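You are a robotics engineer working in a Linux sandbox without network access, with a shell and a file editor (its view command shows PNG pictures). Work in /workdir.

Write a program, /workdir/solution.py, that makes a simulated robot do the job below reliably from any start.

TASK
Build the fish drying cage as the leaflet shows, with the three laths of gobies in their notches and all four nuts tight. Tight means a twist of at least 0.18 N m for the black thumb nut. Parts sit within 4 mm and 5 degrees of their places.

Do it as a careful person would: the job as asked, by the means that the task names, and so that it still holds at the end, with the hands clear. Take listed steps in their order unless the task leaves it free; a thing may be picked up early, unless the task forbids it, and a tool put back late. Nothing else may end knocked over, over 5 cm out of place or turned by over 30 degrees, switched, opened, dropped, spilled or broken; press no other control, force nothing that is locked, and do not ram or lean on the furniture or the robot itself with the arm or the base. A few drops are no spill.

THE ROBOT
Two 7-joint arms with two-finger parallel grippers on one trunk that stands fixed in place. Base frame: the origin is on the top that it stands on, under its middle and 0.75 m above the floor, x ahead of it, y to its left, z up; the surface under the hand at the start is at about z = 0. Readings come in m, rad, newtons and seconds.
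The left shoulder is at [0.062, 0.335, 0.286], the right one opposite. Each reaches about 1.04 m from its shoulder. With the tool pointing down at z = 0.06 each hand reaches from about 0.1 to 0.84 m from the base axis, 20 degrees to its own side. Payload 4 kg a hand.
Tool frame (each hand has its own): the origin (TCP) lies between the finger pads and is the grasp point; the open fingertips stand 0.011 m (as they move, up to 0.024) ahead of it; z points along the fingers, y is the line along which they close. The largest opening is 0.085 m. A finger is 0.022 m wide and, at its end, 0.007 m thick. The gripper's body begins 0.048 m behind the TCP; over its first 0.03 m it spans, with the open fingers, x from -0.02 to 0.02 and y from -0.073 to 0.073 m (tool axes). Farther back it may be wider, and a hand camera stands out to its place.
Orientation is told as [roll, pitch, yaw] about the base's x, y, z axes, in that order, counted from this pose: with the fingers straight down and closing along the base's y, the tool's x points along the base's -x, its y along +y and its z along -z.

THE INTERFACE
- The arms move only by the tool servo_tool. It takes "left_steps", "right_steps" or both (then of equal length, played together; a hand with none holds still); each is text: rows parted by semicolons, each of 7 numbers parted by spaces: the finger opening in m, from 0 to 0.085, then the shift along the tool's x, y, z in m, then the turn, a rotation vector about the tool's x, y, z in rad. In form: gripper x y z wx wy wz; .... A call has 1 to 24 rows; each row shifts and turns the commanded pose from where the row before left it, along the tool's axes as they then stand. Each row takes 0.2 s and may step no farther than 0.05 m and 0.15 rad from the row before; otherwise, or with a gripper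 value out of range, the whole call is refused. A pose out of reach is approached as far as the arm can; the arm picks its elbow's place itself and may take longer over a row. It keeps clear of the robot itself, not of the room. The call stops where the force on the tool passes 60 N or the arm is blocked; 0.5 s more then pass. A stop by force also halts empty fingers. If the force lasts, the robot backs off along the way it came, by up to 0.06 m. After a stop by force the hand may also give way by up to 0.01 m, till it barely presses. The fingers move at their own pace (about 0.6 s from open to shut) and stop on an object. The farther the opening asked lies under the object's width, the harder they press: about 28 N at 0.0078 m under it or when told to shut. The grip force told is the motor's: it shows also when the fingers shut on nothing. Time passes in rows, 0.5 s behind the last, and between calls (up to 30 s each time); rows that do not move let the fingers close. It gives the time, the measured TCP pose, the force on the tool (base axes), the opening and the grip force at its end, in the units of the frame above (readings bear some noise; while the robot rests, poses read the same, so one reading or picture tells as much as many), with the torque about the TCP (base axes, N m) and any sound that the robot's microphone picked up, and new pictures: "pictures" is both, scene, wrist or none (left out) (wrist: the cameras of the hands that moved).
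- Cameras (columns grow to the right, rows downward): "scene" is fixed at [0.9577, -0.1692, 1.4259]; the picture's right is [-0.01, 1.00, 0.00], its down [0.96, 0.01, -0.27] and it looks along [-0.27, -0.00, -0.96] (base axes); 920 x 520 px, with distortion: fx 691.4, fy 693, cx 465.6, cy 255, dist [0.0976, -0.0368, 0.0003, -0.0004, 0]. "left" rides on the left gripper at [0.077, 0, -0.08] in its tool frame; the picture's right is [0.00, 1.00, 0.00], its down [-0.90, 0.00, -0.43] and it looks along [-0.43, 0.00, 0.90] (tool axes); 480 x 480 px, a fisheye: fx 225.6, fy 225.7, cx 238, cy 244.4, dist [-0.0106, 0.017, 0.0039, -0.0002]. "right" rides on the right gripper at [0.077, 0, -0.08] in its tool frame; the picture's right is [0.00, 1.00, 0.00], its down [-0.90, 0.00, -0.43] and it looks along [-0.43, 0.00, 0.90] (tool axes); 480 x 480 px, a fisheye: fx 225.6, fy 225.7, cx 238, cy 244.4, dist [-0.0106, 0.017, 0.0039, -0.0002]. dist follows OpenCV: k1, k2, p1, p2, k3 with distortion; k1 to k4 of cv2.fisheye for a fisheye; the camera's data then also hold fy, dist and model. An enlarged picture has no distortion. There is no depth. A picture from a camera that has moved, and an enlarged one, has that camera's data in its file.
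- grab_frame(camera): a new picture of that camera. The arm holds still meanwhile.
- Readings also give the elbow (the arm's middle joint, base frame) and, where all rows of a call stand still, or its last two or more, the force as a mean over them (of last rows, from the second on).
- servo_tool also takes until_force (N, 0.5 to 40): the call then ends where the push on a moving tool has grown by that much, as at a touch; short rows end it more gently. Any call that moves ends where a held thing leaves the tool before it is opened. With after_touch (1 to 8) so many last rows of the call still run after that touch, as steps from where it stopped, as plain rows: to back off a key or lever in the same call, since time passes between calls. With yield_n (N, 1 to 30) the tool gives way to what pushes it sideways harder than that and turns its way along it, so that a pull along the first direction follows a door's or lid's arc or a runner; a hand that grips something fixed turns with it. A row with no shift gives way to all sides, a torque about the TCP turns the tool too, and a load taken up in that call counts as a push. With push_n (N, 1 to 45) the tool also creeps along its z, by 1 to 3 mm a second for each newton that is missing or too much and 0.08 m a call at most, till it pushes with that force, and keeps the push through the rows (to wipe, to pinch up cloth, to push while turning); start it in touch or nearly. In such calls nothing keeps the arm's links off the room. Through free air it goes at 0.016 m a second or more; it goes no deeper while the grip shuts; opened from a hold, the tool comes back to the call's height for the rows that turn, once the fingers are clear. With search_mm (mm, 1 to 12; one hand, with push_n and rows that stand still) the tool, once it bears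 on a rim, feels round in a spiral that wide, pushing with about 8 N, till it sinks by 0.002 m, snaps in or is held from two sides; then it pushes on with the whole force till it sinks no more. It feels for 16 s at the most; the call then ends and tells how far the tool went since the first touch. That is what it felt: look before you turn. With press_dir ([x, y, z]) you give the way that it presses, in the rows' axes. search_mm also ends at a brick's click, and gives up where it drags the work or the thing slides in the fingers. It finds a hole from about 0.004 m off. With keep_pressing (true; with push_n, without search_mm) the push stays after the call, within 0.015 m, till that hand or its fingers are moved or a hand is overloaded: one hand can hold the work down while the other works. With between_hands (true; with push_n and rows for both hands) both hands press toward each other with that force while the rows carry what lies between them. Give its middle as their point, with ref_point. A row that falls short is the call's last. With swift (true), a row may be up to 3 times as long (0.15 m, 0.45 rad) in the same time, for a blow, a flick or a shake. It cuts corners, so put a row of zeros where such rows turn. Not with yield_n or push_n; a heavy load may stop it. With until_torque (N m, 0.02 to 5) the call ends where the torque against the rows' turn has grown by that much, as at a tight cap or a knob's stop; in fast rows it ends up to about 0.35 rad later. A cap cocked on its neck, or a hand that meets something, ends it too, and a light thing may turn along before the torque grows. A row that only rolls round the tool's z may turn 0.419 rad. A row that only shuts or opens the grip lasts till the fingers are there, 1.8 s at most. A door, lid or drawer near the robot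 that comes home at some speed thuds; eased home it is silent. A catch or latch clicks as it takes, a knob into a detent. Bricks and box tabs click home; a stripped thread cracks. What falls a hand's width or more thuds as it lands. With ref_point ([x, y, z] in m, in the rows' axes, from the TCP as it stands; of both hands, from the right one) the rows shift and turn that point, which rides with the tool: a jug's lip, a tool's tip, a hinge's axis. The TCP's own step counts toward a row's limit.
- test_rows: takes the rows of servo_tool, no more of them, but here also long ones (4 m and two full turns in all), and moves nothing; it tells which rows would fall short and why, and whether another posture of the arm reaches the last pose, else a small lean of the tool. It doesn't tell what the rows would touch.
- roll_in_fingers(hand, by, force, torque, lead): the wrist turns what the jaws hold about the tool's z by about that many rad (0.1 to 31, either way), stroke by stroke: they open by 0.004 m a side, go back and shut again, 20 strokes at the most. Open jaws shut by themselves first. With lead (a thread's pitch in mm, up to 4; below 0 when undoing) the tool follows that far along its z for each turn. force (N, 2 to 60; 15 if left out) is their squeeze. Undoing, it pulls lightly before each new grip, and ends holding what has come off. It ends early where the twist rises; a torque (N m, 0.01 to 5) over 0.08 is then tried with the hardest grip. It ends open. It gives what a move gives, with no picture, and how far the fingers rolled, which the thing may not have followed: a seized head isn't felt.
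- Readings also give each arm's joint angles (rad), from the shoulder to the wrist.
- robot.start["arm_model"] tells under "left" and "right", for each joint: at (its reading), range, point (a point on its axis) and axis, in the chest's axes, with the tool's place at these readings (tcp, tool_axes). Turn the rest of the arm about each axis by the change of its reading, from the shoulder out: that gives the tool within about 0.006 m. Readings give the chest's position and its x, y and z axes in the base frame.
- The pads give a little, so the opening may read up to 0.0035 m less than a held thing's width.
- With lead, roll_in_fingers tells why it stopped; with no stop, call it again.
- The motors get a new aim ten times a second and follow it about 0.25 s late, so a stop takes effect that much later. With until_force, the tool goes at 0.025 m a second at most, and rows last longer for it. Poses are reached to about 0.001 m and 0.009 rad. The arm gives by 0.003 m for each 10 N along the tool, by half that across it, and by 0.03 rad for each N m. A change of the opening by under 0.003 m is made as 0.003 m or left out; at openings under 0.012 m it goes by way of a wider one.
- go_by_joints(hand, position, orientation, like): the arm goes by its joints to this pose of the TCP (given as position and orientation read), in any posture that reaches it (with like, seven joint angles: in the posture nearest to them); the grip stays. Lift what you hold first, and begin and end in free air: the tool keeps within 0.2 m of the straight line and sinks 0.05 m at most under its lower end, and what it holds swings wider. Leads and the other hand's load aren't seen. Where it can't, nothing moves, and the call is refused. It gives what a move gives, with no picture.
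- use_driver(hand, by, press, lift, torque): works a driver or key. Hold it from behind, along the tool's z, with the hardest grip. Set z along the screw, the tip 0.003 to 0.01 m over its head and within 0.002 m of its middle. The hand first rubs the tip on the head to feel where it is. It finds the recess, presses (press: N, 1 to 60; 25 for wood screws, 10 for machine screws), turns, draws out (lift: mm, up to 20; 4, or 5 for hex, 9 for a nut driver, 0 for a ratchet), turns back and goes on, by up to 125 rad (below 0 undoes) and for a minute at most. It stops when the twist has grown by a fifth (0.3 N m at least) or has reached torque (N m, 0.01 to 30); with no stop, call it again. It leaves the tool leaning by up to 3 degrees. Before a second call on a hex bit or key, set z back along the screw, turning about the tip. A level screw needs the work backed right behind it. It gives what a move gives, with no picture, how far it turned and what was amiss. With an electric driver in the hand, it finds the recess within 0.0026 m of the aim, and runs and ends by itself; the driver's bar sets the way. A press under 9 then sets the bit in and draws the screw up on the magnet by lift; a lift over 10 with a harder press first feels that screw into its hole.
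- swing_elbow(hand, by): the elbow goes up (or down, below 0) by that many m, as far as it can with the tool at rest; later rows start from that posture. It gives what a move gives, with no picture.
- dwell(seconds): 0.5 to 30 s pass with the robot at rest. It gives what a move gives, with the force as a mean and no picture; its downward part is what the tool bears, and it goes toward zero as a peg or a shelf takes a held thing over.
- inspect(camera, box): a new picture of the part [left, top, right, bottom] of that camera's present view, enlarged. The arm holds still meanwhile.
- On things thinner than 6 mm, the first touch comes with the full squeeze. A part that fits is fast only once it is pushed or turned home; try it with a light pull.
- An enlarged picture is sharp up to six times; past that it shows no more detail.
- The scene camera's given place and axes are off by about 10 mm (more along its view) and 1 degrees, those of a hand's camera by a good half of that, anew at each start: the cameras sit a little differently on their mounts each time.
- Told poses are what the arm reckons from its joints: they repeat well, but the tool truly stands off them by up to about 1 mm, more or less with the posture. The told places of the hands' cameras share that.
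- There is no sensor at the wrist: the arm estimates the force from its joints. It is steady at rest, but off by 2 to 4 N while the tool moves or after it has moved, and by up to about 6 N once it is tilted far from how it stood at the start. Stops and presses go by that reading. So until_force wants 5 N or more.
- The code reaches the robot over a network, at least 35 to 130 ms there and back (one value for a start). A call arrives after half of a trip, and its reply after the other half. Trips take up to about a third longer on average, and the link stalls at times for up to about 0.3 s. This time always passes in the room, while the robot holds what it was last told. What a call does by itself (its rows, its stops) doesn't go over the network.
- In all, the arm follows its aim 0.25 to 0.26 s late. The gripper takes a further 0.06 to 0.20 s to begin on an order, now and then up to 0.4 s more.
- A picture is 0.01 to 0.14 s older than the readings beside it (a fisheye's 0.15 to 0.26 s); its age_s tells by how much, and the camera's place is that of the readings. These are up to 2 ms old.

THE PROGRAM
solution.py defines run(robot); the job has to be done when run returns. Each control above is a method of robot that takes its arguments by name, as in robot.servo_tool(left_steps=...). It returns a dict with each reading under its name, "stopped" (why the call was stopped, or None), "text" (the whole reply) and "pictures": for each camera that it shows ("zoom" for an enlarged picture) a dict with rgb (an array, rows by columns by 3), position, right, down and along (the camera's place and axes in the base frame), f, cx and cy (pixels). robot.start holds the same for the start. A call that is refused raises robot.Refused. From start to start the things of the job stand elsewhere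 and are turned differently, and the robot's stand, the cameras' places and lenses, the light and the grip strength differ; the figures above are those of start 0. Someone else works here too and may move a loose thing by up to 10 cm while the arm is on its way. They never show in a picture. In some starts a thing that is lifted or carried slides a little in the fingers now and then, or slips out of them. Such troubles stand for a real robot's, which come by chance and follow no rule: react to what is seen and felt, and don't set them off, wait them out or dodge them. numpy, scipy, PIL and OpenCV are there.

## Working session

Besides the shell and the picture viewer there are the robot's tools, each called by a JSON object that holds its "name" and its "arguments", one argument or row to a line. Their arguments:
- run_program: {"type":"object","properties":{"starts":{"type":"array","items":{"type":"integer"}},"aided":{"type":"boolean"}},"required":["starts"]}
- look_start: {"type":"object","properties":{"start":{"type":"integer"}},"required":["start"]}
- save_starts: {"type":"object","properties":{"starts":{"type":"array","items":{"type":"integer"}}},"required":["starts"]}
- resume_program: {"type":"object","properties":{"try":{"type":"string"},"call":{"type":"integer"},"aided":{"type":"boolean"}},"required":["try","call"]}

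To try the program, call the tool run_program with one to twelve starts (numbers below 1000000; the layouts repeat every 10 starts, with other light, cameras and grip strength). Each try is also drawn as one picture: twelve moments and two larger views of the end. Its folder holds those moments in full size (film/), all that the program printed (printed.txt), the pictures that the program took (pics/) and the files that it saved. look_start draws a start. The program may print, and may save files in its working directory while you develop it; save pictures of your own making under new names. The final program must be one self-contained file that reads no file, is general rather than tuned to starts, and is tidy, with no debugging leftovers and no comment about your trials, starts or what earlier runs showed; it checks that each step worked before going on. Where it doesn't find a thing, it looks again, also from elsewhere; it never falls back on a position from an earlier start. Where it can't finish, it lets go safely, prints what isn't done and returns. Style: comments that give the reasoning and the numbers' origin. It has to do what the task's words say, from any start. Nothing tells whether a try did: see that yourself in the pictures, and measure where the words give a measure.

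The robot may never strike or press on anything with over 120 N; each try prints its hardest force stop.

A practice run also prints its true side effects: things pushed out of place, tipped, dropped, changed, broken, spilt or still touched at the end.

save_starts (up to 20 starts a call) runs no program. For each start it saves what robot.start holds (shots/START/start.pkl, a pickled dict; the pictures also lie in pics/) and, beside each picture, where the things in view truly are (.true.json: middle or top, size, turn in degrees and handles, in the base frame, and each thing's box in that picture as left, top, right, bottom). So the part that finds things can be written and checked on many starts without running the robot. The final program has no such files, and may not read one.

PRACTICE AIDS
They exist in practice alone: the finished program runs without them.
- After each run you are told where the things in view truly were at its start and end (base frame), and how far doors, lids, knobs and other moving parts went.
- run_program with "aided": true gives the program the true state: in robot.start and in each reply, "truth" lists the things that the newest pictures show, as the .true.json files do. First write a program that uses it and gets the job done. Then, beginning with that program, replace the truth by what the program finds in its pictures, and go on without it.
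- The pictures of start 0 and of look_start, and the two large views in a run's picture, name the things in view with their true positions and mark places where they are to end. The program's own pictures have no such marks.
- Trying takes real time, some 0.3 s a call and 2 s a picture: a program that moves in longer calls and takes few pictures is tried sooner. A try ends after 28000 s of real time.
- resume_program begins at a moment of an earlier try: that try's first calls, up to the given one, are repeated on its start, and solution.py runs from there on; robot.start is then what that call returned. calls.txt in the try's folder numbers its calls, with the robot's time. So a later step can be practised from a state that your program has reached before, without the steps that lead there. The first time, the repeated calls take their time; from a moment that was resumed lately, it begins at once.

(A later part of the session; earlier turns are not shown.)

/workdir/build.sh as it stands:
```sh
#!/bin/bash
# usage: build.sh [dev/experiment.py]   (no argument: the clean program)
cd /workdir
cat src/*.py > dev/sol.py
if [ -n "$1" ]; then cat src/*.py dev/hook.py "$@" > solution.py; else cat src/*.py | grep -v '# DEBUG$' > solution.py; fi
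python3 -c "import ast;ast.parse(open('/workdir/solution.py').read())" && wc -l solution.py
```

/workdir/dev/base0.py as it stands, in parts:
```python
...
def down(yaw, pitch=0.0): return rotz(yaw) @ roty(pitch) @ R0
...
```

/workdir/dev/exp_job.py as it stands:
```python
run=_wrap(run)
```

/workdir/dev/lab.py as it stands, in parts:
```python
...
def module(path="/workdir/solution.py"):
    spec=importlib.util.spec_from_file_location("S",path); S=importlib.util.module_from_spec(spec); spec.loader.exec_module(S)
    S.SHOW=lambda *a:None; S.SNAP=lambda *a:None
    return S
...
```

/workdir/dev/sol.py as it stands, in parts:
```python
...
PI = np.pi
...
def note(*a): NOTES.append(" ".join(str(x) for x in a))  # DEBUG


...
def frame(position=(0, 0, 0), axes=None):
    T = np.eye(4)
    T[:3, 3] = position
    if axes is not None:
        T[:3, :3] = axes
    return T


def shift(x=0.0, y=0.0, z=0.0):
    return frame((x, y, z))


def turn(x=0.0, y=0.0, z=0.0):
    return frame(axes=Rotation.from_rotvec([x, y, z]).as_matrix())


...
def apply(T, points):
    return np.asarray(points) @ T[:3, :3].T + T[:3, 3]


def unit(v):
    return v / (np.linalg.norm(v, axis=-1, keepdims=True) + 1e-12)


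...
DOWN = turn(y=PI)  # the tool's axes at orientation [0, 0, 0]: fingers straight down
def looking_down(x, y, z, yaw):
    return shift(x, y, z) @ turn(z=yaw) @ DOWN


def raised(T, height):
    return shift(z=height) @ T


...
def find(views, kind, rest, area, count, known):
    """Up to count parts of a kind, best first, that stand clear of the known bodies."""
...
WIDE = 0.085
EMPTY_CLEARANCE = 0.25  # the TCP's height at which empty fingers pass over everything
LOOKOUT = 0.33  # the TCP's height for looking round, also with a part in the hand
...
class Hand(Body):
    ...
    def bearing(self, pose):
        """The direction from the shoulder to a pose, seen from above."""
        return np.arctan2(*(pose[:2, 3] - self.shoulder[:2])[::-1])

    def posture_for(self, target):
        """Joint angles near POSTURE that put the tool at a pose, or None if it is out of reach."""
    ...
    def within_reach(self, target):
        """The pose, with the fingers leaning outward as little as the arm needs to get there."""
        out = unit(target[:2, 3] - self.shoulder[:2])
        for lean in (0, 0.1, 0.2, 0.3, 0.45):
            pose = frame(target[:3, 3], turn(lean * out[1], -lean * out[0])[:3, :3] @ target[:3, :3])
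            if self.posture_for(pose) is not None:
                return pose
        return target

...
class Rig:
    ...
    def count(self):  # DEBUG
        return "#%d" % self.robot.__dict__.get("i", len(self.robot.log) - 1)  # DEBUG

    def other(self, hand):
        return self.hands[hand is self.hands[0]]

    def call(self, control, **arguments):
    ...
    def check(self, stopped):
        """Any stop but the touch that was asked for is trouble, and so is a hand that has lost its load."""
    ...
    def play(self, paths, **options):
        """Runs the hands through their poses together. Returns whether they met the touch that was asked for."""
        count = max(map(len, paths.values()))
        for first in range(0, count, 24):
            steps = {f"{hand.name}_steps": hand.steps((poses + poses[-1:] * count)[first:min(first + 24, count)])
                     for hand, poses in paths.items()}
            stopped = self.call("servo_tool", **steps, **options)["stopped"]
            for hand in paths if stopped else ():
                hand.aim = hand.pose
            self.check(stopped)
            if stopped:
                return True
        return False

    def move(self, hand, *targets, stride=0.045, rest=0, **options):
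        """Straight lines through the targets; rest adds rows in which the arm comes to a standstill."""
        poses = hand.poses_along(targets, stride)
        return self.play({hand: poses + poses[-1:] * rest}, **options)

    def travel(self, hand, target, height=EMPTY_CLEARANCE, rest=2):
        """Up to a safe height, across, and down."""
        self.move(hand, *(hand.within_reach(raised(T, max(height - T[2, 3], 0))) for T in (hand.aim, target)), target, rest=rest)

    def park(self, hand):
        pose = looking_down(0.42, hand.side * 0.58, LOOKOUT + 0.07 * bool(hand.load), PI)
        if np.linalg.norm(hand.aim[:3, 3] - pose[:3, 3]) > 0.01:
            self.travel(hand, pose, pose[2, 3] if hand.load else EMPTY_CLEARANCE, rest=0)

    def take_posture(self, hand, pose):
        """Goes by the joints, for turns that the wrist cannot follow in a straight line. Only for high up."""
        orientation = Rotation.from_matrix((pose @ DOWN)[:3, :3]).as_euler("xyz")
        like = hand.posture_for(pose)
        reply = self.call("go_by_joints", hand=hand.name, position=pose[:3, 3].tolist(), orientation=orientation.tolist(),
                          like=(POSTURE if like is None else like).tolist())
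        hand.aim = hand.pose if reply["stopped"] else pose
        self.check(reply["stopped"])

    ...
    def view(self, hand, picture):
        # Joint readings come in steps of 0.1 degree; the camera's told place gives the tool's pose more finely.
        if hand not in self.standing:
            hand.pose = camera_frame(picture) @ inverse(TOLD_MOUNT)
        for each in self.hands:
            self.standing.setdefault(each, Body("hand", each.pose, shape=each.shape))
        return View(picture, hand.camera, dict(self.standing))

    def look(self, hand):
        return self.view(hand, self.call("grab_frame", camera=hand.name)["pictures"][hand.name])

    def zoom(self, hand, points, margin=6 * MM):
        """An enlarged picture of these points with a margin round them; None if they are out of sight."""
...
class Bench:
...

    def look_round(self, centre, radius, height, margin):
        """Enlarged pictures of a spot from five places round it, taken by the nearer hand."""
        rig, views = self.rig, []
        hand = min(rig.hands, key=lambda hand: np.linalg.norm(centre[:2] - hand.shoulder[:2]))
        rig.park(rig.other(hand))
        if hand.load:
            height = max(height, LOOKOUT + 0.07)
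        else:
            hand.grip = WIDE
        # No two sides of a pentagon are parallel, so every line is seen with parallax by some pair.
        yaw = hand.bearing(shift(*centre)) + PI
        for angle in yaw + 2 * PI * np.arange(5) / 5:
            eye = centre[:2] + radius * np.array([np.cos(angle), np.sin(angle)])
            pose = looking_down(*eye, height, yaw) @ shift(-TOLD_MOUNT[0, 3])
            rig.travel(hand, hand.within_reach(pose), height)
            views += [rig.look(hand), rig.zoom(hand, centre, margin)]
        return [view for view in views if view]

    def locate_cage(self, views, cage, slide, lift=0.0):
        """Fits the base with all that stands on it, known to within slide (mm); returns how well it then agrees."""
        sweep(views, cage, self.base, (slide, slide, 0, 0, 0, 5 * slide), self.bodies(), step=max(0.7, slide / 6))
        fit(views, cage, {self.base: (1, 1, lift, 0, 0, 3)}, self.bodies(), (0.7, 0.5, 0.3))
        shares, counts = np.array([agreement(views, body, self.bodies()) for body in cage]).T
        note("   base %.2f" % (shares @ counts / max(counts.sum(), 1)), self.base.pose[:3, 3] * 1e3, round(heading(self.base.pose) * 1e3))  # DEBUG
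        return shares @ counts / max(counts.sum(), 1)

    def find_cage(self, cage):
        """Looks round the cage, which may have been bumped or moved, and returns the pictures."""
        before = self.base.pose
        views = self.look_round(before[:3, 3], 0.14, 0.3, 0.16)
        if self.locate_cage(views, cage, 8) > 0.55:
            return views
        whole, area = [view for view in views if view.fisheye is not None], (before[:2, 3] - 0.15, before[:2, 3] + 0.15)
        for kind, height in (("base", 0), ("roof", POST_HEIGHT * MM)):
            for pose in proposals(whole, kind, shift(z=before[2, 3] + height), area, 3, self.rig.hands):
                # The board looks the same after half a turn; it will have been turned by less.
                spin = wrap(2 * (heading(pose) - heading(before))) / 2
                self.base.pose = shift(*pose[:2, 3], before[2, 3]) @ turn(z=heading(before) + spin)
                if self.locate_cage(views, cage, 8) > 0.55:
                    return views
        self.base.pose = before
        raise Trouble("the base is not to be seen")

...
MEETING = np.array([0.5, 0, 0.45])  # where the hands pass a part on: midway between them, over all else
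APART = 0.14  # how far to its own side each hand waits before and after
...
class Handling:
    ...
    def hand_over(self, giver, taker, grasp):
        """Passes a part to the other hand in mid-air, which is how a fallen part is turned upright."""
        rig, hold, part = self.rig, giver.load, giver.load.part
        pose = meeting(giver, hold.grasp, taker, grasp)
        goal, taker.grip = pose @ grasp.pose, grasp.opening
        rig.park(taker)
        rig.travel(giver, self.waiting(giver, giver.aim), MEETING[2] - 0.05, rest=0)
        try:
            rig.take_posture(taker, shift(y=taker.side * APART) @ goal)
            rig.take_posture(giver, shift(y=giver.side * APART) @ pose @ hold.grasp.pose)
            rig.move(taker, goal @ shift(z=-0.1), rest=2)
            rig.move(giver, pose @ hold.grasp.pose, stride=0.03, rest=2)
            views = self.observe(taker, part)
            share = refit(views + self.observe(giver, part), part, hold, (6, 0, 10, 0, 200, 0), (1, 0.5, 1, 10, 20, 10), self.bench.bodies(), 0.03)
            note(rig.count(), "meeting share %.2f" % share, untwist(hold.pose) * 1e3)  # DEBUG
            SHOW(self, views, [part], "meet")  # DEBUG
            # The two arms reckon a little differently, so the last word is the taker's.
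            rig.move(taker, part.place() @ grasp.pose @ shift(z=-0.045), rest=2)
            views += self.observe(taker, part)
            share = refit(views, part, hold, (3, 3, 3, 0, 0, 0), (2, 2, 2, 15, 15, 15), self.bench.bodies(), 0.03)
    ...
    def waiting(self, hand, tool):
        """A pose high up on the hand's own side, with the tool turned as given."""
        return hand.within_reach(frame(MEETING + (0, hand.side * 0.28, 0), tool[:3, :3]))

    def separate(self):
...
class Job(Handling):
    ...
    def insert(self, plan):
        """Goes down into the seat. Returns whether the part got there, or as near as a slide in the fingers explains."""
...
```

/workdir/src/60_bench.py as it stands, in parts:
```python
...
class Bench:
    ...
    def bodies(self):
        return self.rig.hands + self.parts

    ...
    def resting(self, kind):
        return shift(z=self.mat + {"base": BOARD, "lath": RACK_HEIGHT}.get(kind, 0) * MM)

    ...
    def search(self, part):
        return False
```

View /tmp/d_shortpanel.png

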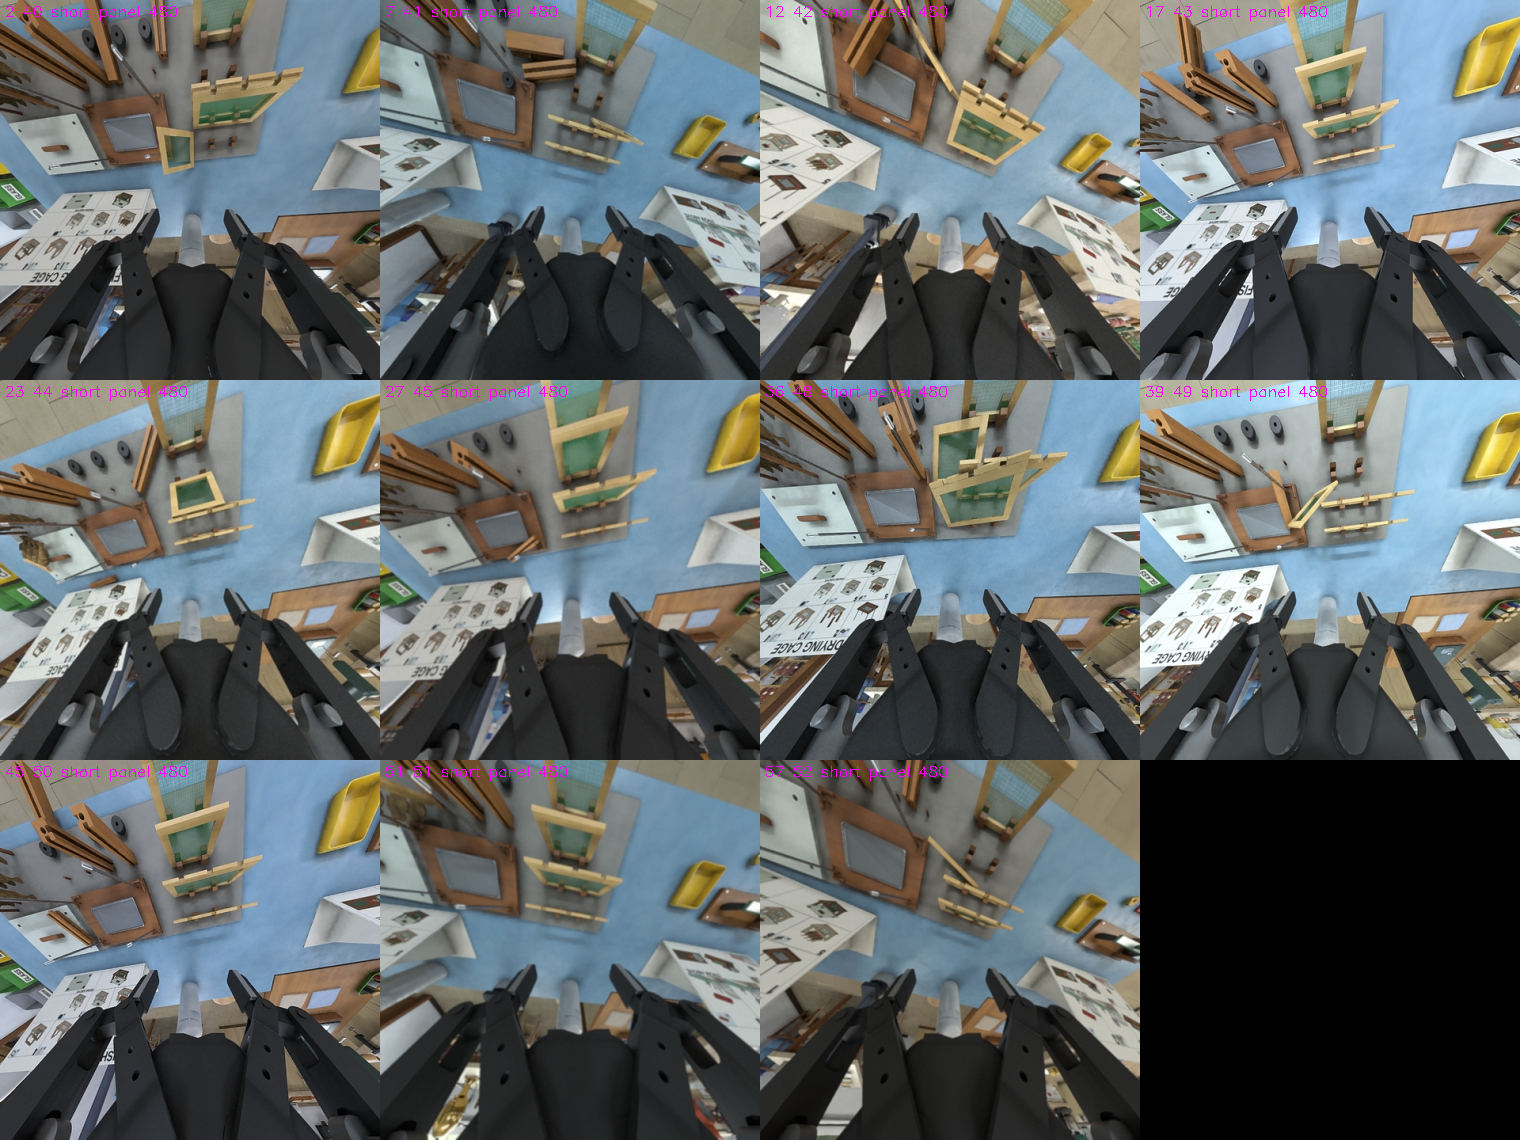

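View /tmp/d_lath.png

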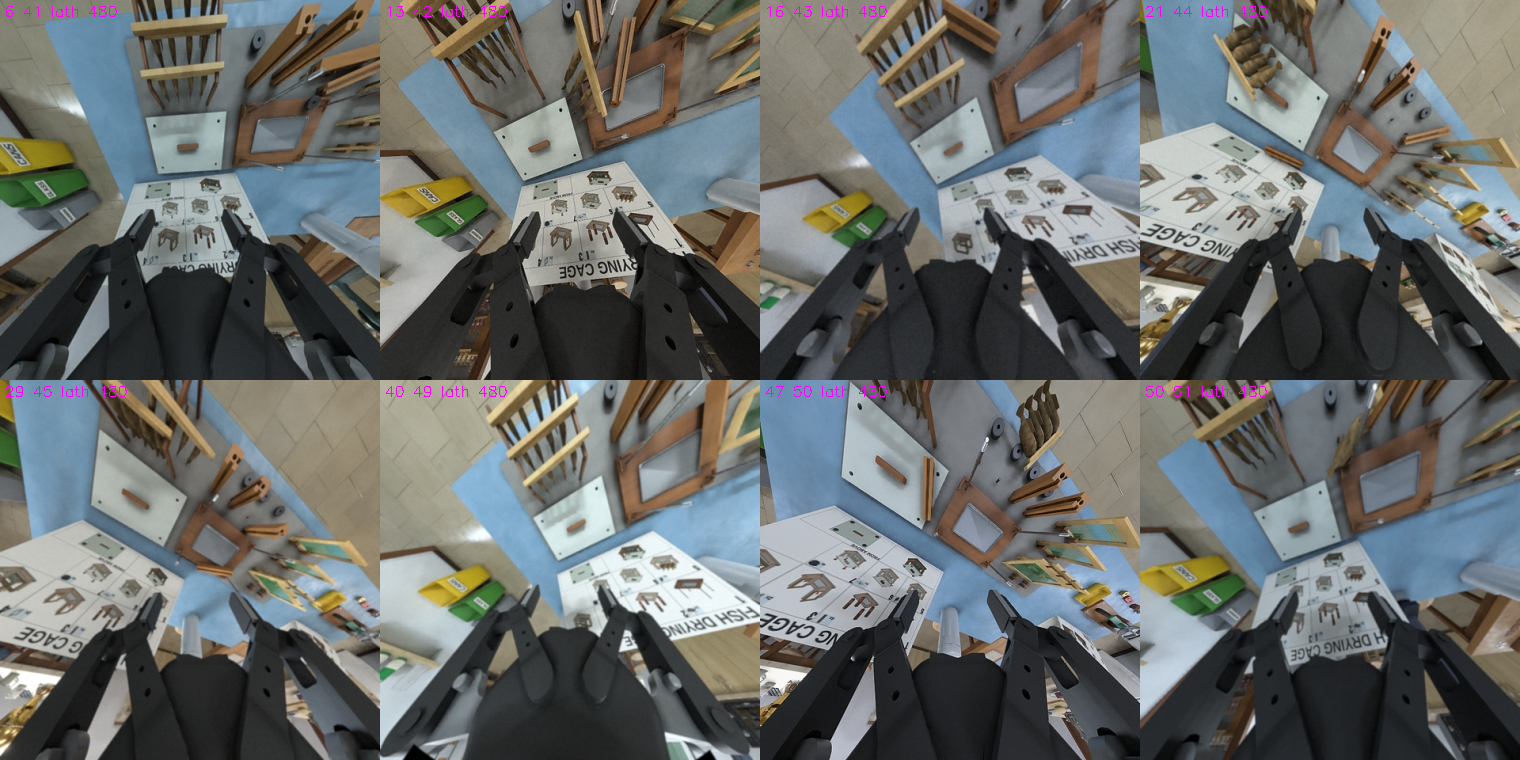

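```bash
cd /workdir; python3 - <<'E'
import re
def sub(path, old, new):
    s=open(path).read(); assert s.count(old)==1,(path,old,s.count(old)); open(path,'w').write(s.replace(old,new))
A='src/50_arms.py'
sub(A,'''        """The pose, with the fingers leaning outward as little as the arm needs to get there."""
        out = unit(target[:2, 3] - self.shoulder[:2])
        for lean in (0, 0.1, 0.2, 0.3, 0.45):
            pose = frame(target[:3, 3], turn(lean * out[1], -lean * out[0])[:3, :3] @ target[:3, :3])
''','''        """The pose, with the fingers leaning outward, and then drawn inward, as little as the arm needs to get there."""
        out = unit(target[:2, 3] - self.shoulder[:2])
        for lean, back in [(lean, 0) for lean in (0, 0.1, 0.2, 0.3, 0.45)] + [(0.3, back) for back in (0.04, 0.08, 0.12, 0.2)]:
            pose = shift(*-back * out) @ frame(target[:3, 3], turn(lean * out[1], -lean * out[0])[:3, :3] @ target[:3, :3])
''')
sub(A,'''            stopped = self.call("servo_tool", **steps, **options)["stopped"]
''','''            reply = self.call("servo_tool", **steps, **options)
            stopped = reply["stopped"] or "out of reach" in reply["text"] and "a pose is out of reach"
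''')
sub(A,'''        """Up to a safe height, across, and down."""
        self.move(hand, *(hand.within_reach(raised(T, max(height - T[2, 3], 0))) for T in (hand.aim, target)), target, rest=rest)
''','''        """Up to a safe height, across, and down."""
        up, over = (hand.within_reach(raised(T, max(height - T[2, 3], 0))) for T in (hand.aim, target))
        if abs(hand.joints[2]) > 0.6:  # left to itself the elbow sinks sideways, toward the things on the table
            self.move(hand, up)
            self.check(self.call("swing_elbow", hand=hand.name, by=0.3)["stopped"])
            note("   elbow", hand.joints * 100)  # DEBUG
        self.move(hand, up, over, target, rest=rest)
''')
sub(A,'''        orientation = Rotation.from_matrix((pose @ DOWN)[:3, :3]).as_euler("xyz")
        like = hand.posture_for(pose)
        reply = self.call("go_by_joints", hand=hand.name, position=pose[:3, 3].tolist(), orientation=orientation.tolist(),
''','''        R, like = pose @ DOWN, hand.posture_for(pose)
        yaw = np.arctan2(R[1, 0], R[0, 0])
        R = turn(z=-yaw) @ R
        orientation = [float(a) for a in (np.arctan2(-R[1, 2], R[1, 1]), np.arctan2(-R[2, 0], R[0, 0]), yaw)]
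        reply = self.call("go_by_joints", hand=hand.name, position=pose[:3, 3].tolist(), orientation=orientation,
''')
H='src/75_hands.py'
sub(H,'''            rig.take_posture(taker, shift(y=taker.side * APART) @ goal)
            rig.take_posture(giver, shift(y=giver.side * APART) @ pose @ hold.grasp.pose)
''','''            rig.take_posture(giver, shift(y=giver.side * APART) @ pose @ hold.grasp.pose)
            rig.take_posture(taker, shift(y=taker.side * APART) @ goal)
''')
sub(H,'''        """A pose high up on the hand's own side, with the tool turned as given."""
        return hand.within_reach(frame(MEETING + (0, hand.side * 0.28, 0), tool[:3, :3]))
''','''        """A pose high up on the hand's own side, with the tool turned as given; a part needs room to swing."""
        return hand.within_reach(frame(MEETING + (0, hand.side * (0.28 if hand.load else 0.5), 0), tool[:3, :3]))
''')
B='src/60_bench.py'
s=open(B).read()
a=s.index('    def look_round('); b=s.index('    def locate_cage(')
s=s[:a]+'''    def look_round(self, centre, margin):
        """Whole and enlarged pictures of a spot from five sides, taken by the nearer hand."""
        rig, views = self.rig, []
        hand = min(rig.hands, key=lambda hand: np.linalg.norm(centre[:2] - hand.shoulder[:2]))
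        rig.park(rig.other(hand))
        height = LOOKOUT + 0.07 if hand.load else EMPTY_CLEARANCE + 0.02
        hand.grip = hand.grip if hand.load else WIDE
        # The hand circles where the arm is neither folded nor stretched, with the camera on the outside.
        out = centre[:2] - hand.shoulder[:2]
        middle = hand.shoulder[:2] + unit(out) * np.clip(np.linalg.norm(out), 0.42, 0.58)
        # No two sides of a pentagon are parallel, so every line is seen with parallax by some pair.
        for yaw in hand.bearing(shift(*centre)) + PI + 2 * PI * np.arange(-2, 3) / 5:
            rig.travel(hand, hand.within_reach(looking_down(*middle, height, yaw) @ shift(0.04)), height)
            views += [rig.look(hand), rig.zoom(hand, centre, margin)]
        return [view for view in views if view]

'''+s[b:]
s=s.replace("self.look_round(before[:3, 3], 0.14, 0.3, 0.16)","self.look_round(before[:3, 3], 0.16)")
open(B,'w').write(s)
E
grep -n "^def _exp\|look_round" dev/*.py | grep -v sol.py; ./build.sh dev/exp_job.py; python3 - <<'E'
import sys; sys.path.insert(0,'/workdir/dev')
from lab import *
S=module()
from scipy.spatial.transform import Rotation as R
for i in range(5):
    M=R.random().as_matrix() if i else R.from_euler('xyz',[0.3,np.pi/2,1]).as_matrix(); T=S.frame(axes=M); yaw=np.arctan2(T[1,0],T[0,0]); Q=S.turn(z=-yaw)@T
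    o=[np.arctan2(-Q[1,2],Q[1,1]),np.arctan2(-Q[2,0],Q[0,0]),yaw]; print(np.abs(R.from_euler('xyz',o).as_matrix()-M).max())
E
```

```text
dev/exp_drop.py:1:def _exp(robot):
dev/exp_drop.py:40:            bench.look_round(centre, 0.12, 0.28, 0.16); note("LOOKED", rig.count())
1914 solution.py
3.3306690738754696e-16
1.1102230246251565e-16
3.3306690738754696e-16
4.440892098500626e-16
2.220446049250313e-16
```

```bash
cd /workdir; python3 - <<'E'
def sub(path, old, new):
    s=open(path).read(); assert s.count(old)==1,(path,old,s.count(old)); open(path,'w').write(s.replace(old,new))
sub('src/60_bench.py','''        return False
''','''        centre = np.r_[apply(part.pose, part.shape.middle)[:2], 0.03]
        views = [view for view in self.look_round(centre, 0.16) if view.fisheye is not None]
        note("SEARCHED", self.rig.count(), part.kind)  # DEBUG
        for found in find(views, part.kind, self.resting(part.kind), (centre[:2] - 0.2, centre[:2] + 0.2), 1, self.bodies()):
            part.pose, part.lost = found.pose, False
        return not part.lost
''')
E
./build.sh dev/exp_job.py
```

```text
1919 solution.py
```

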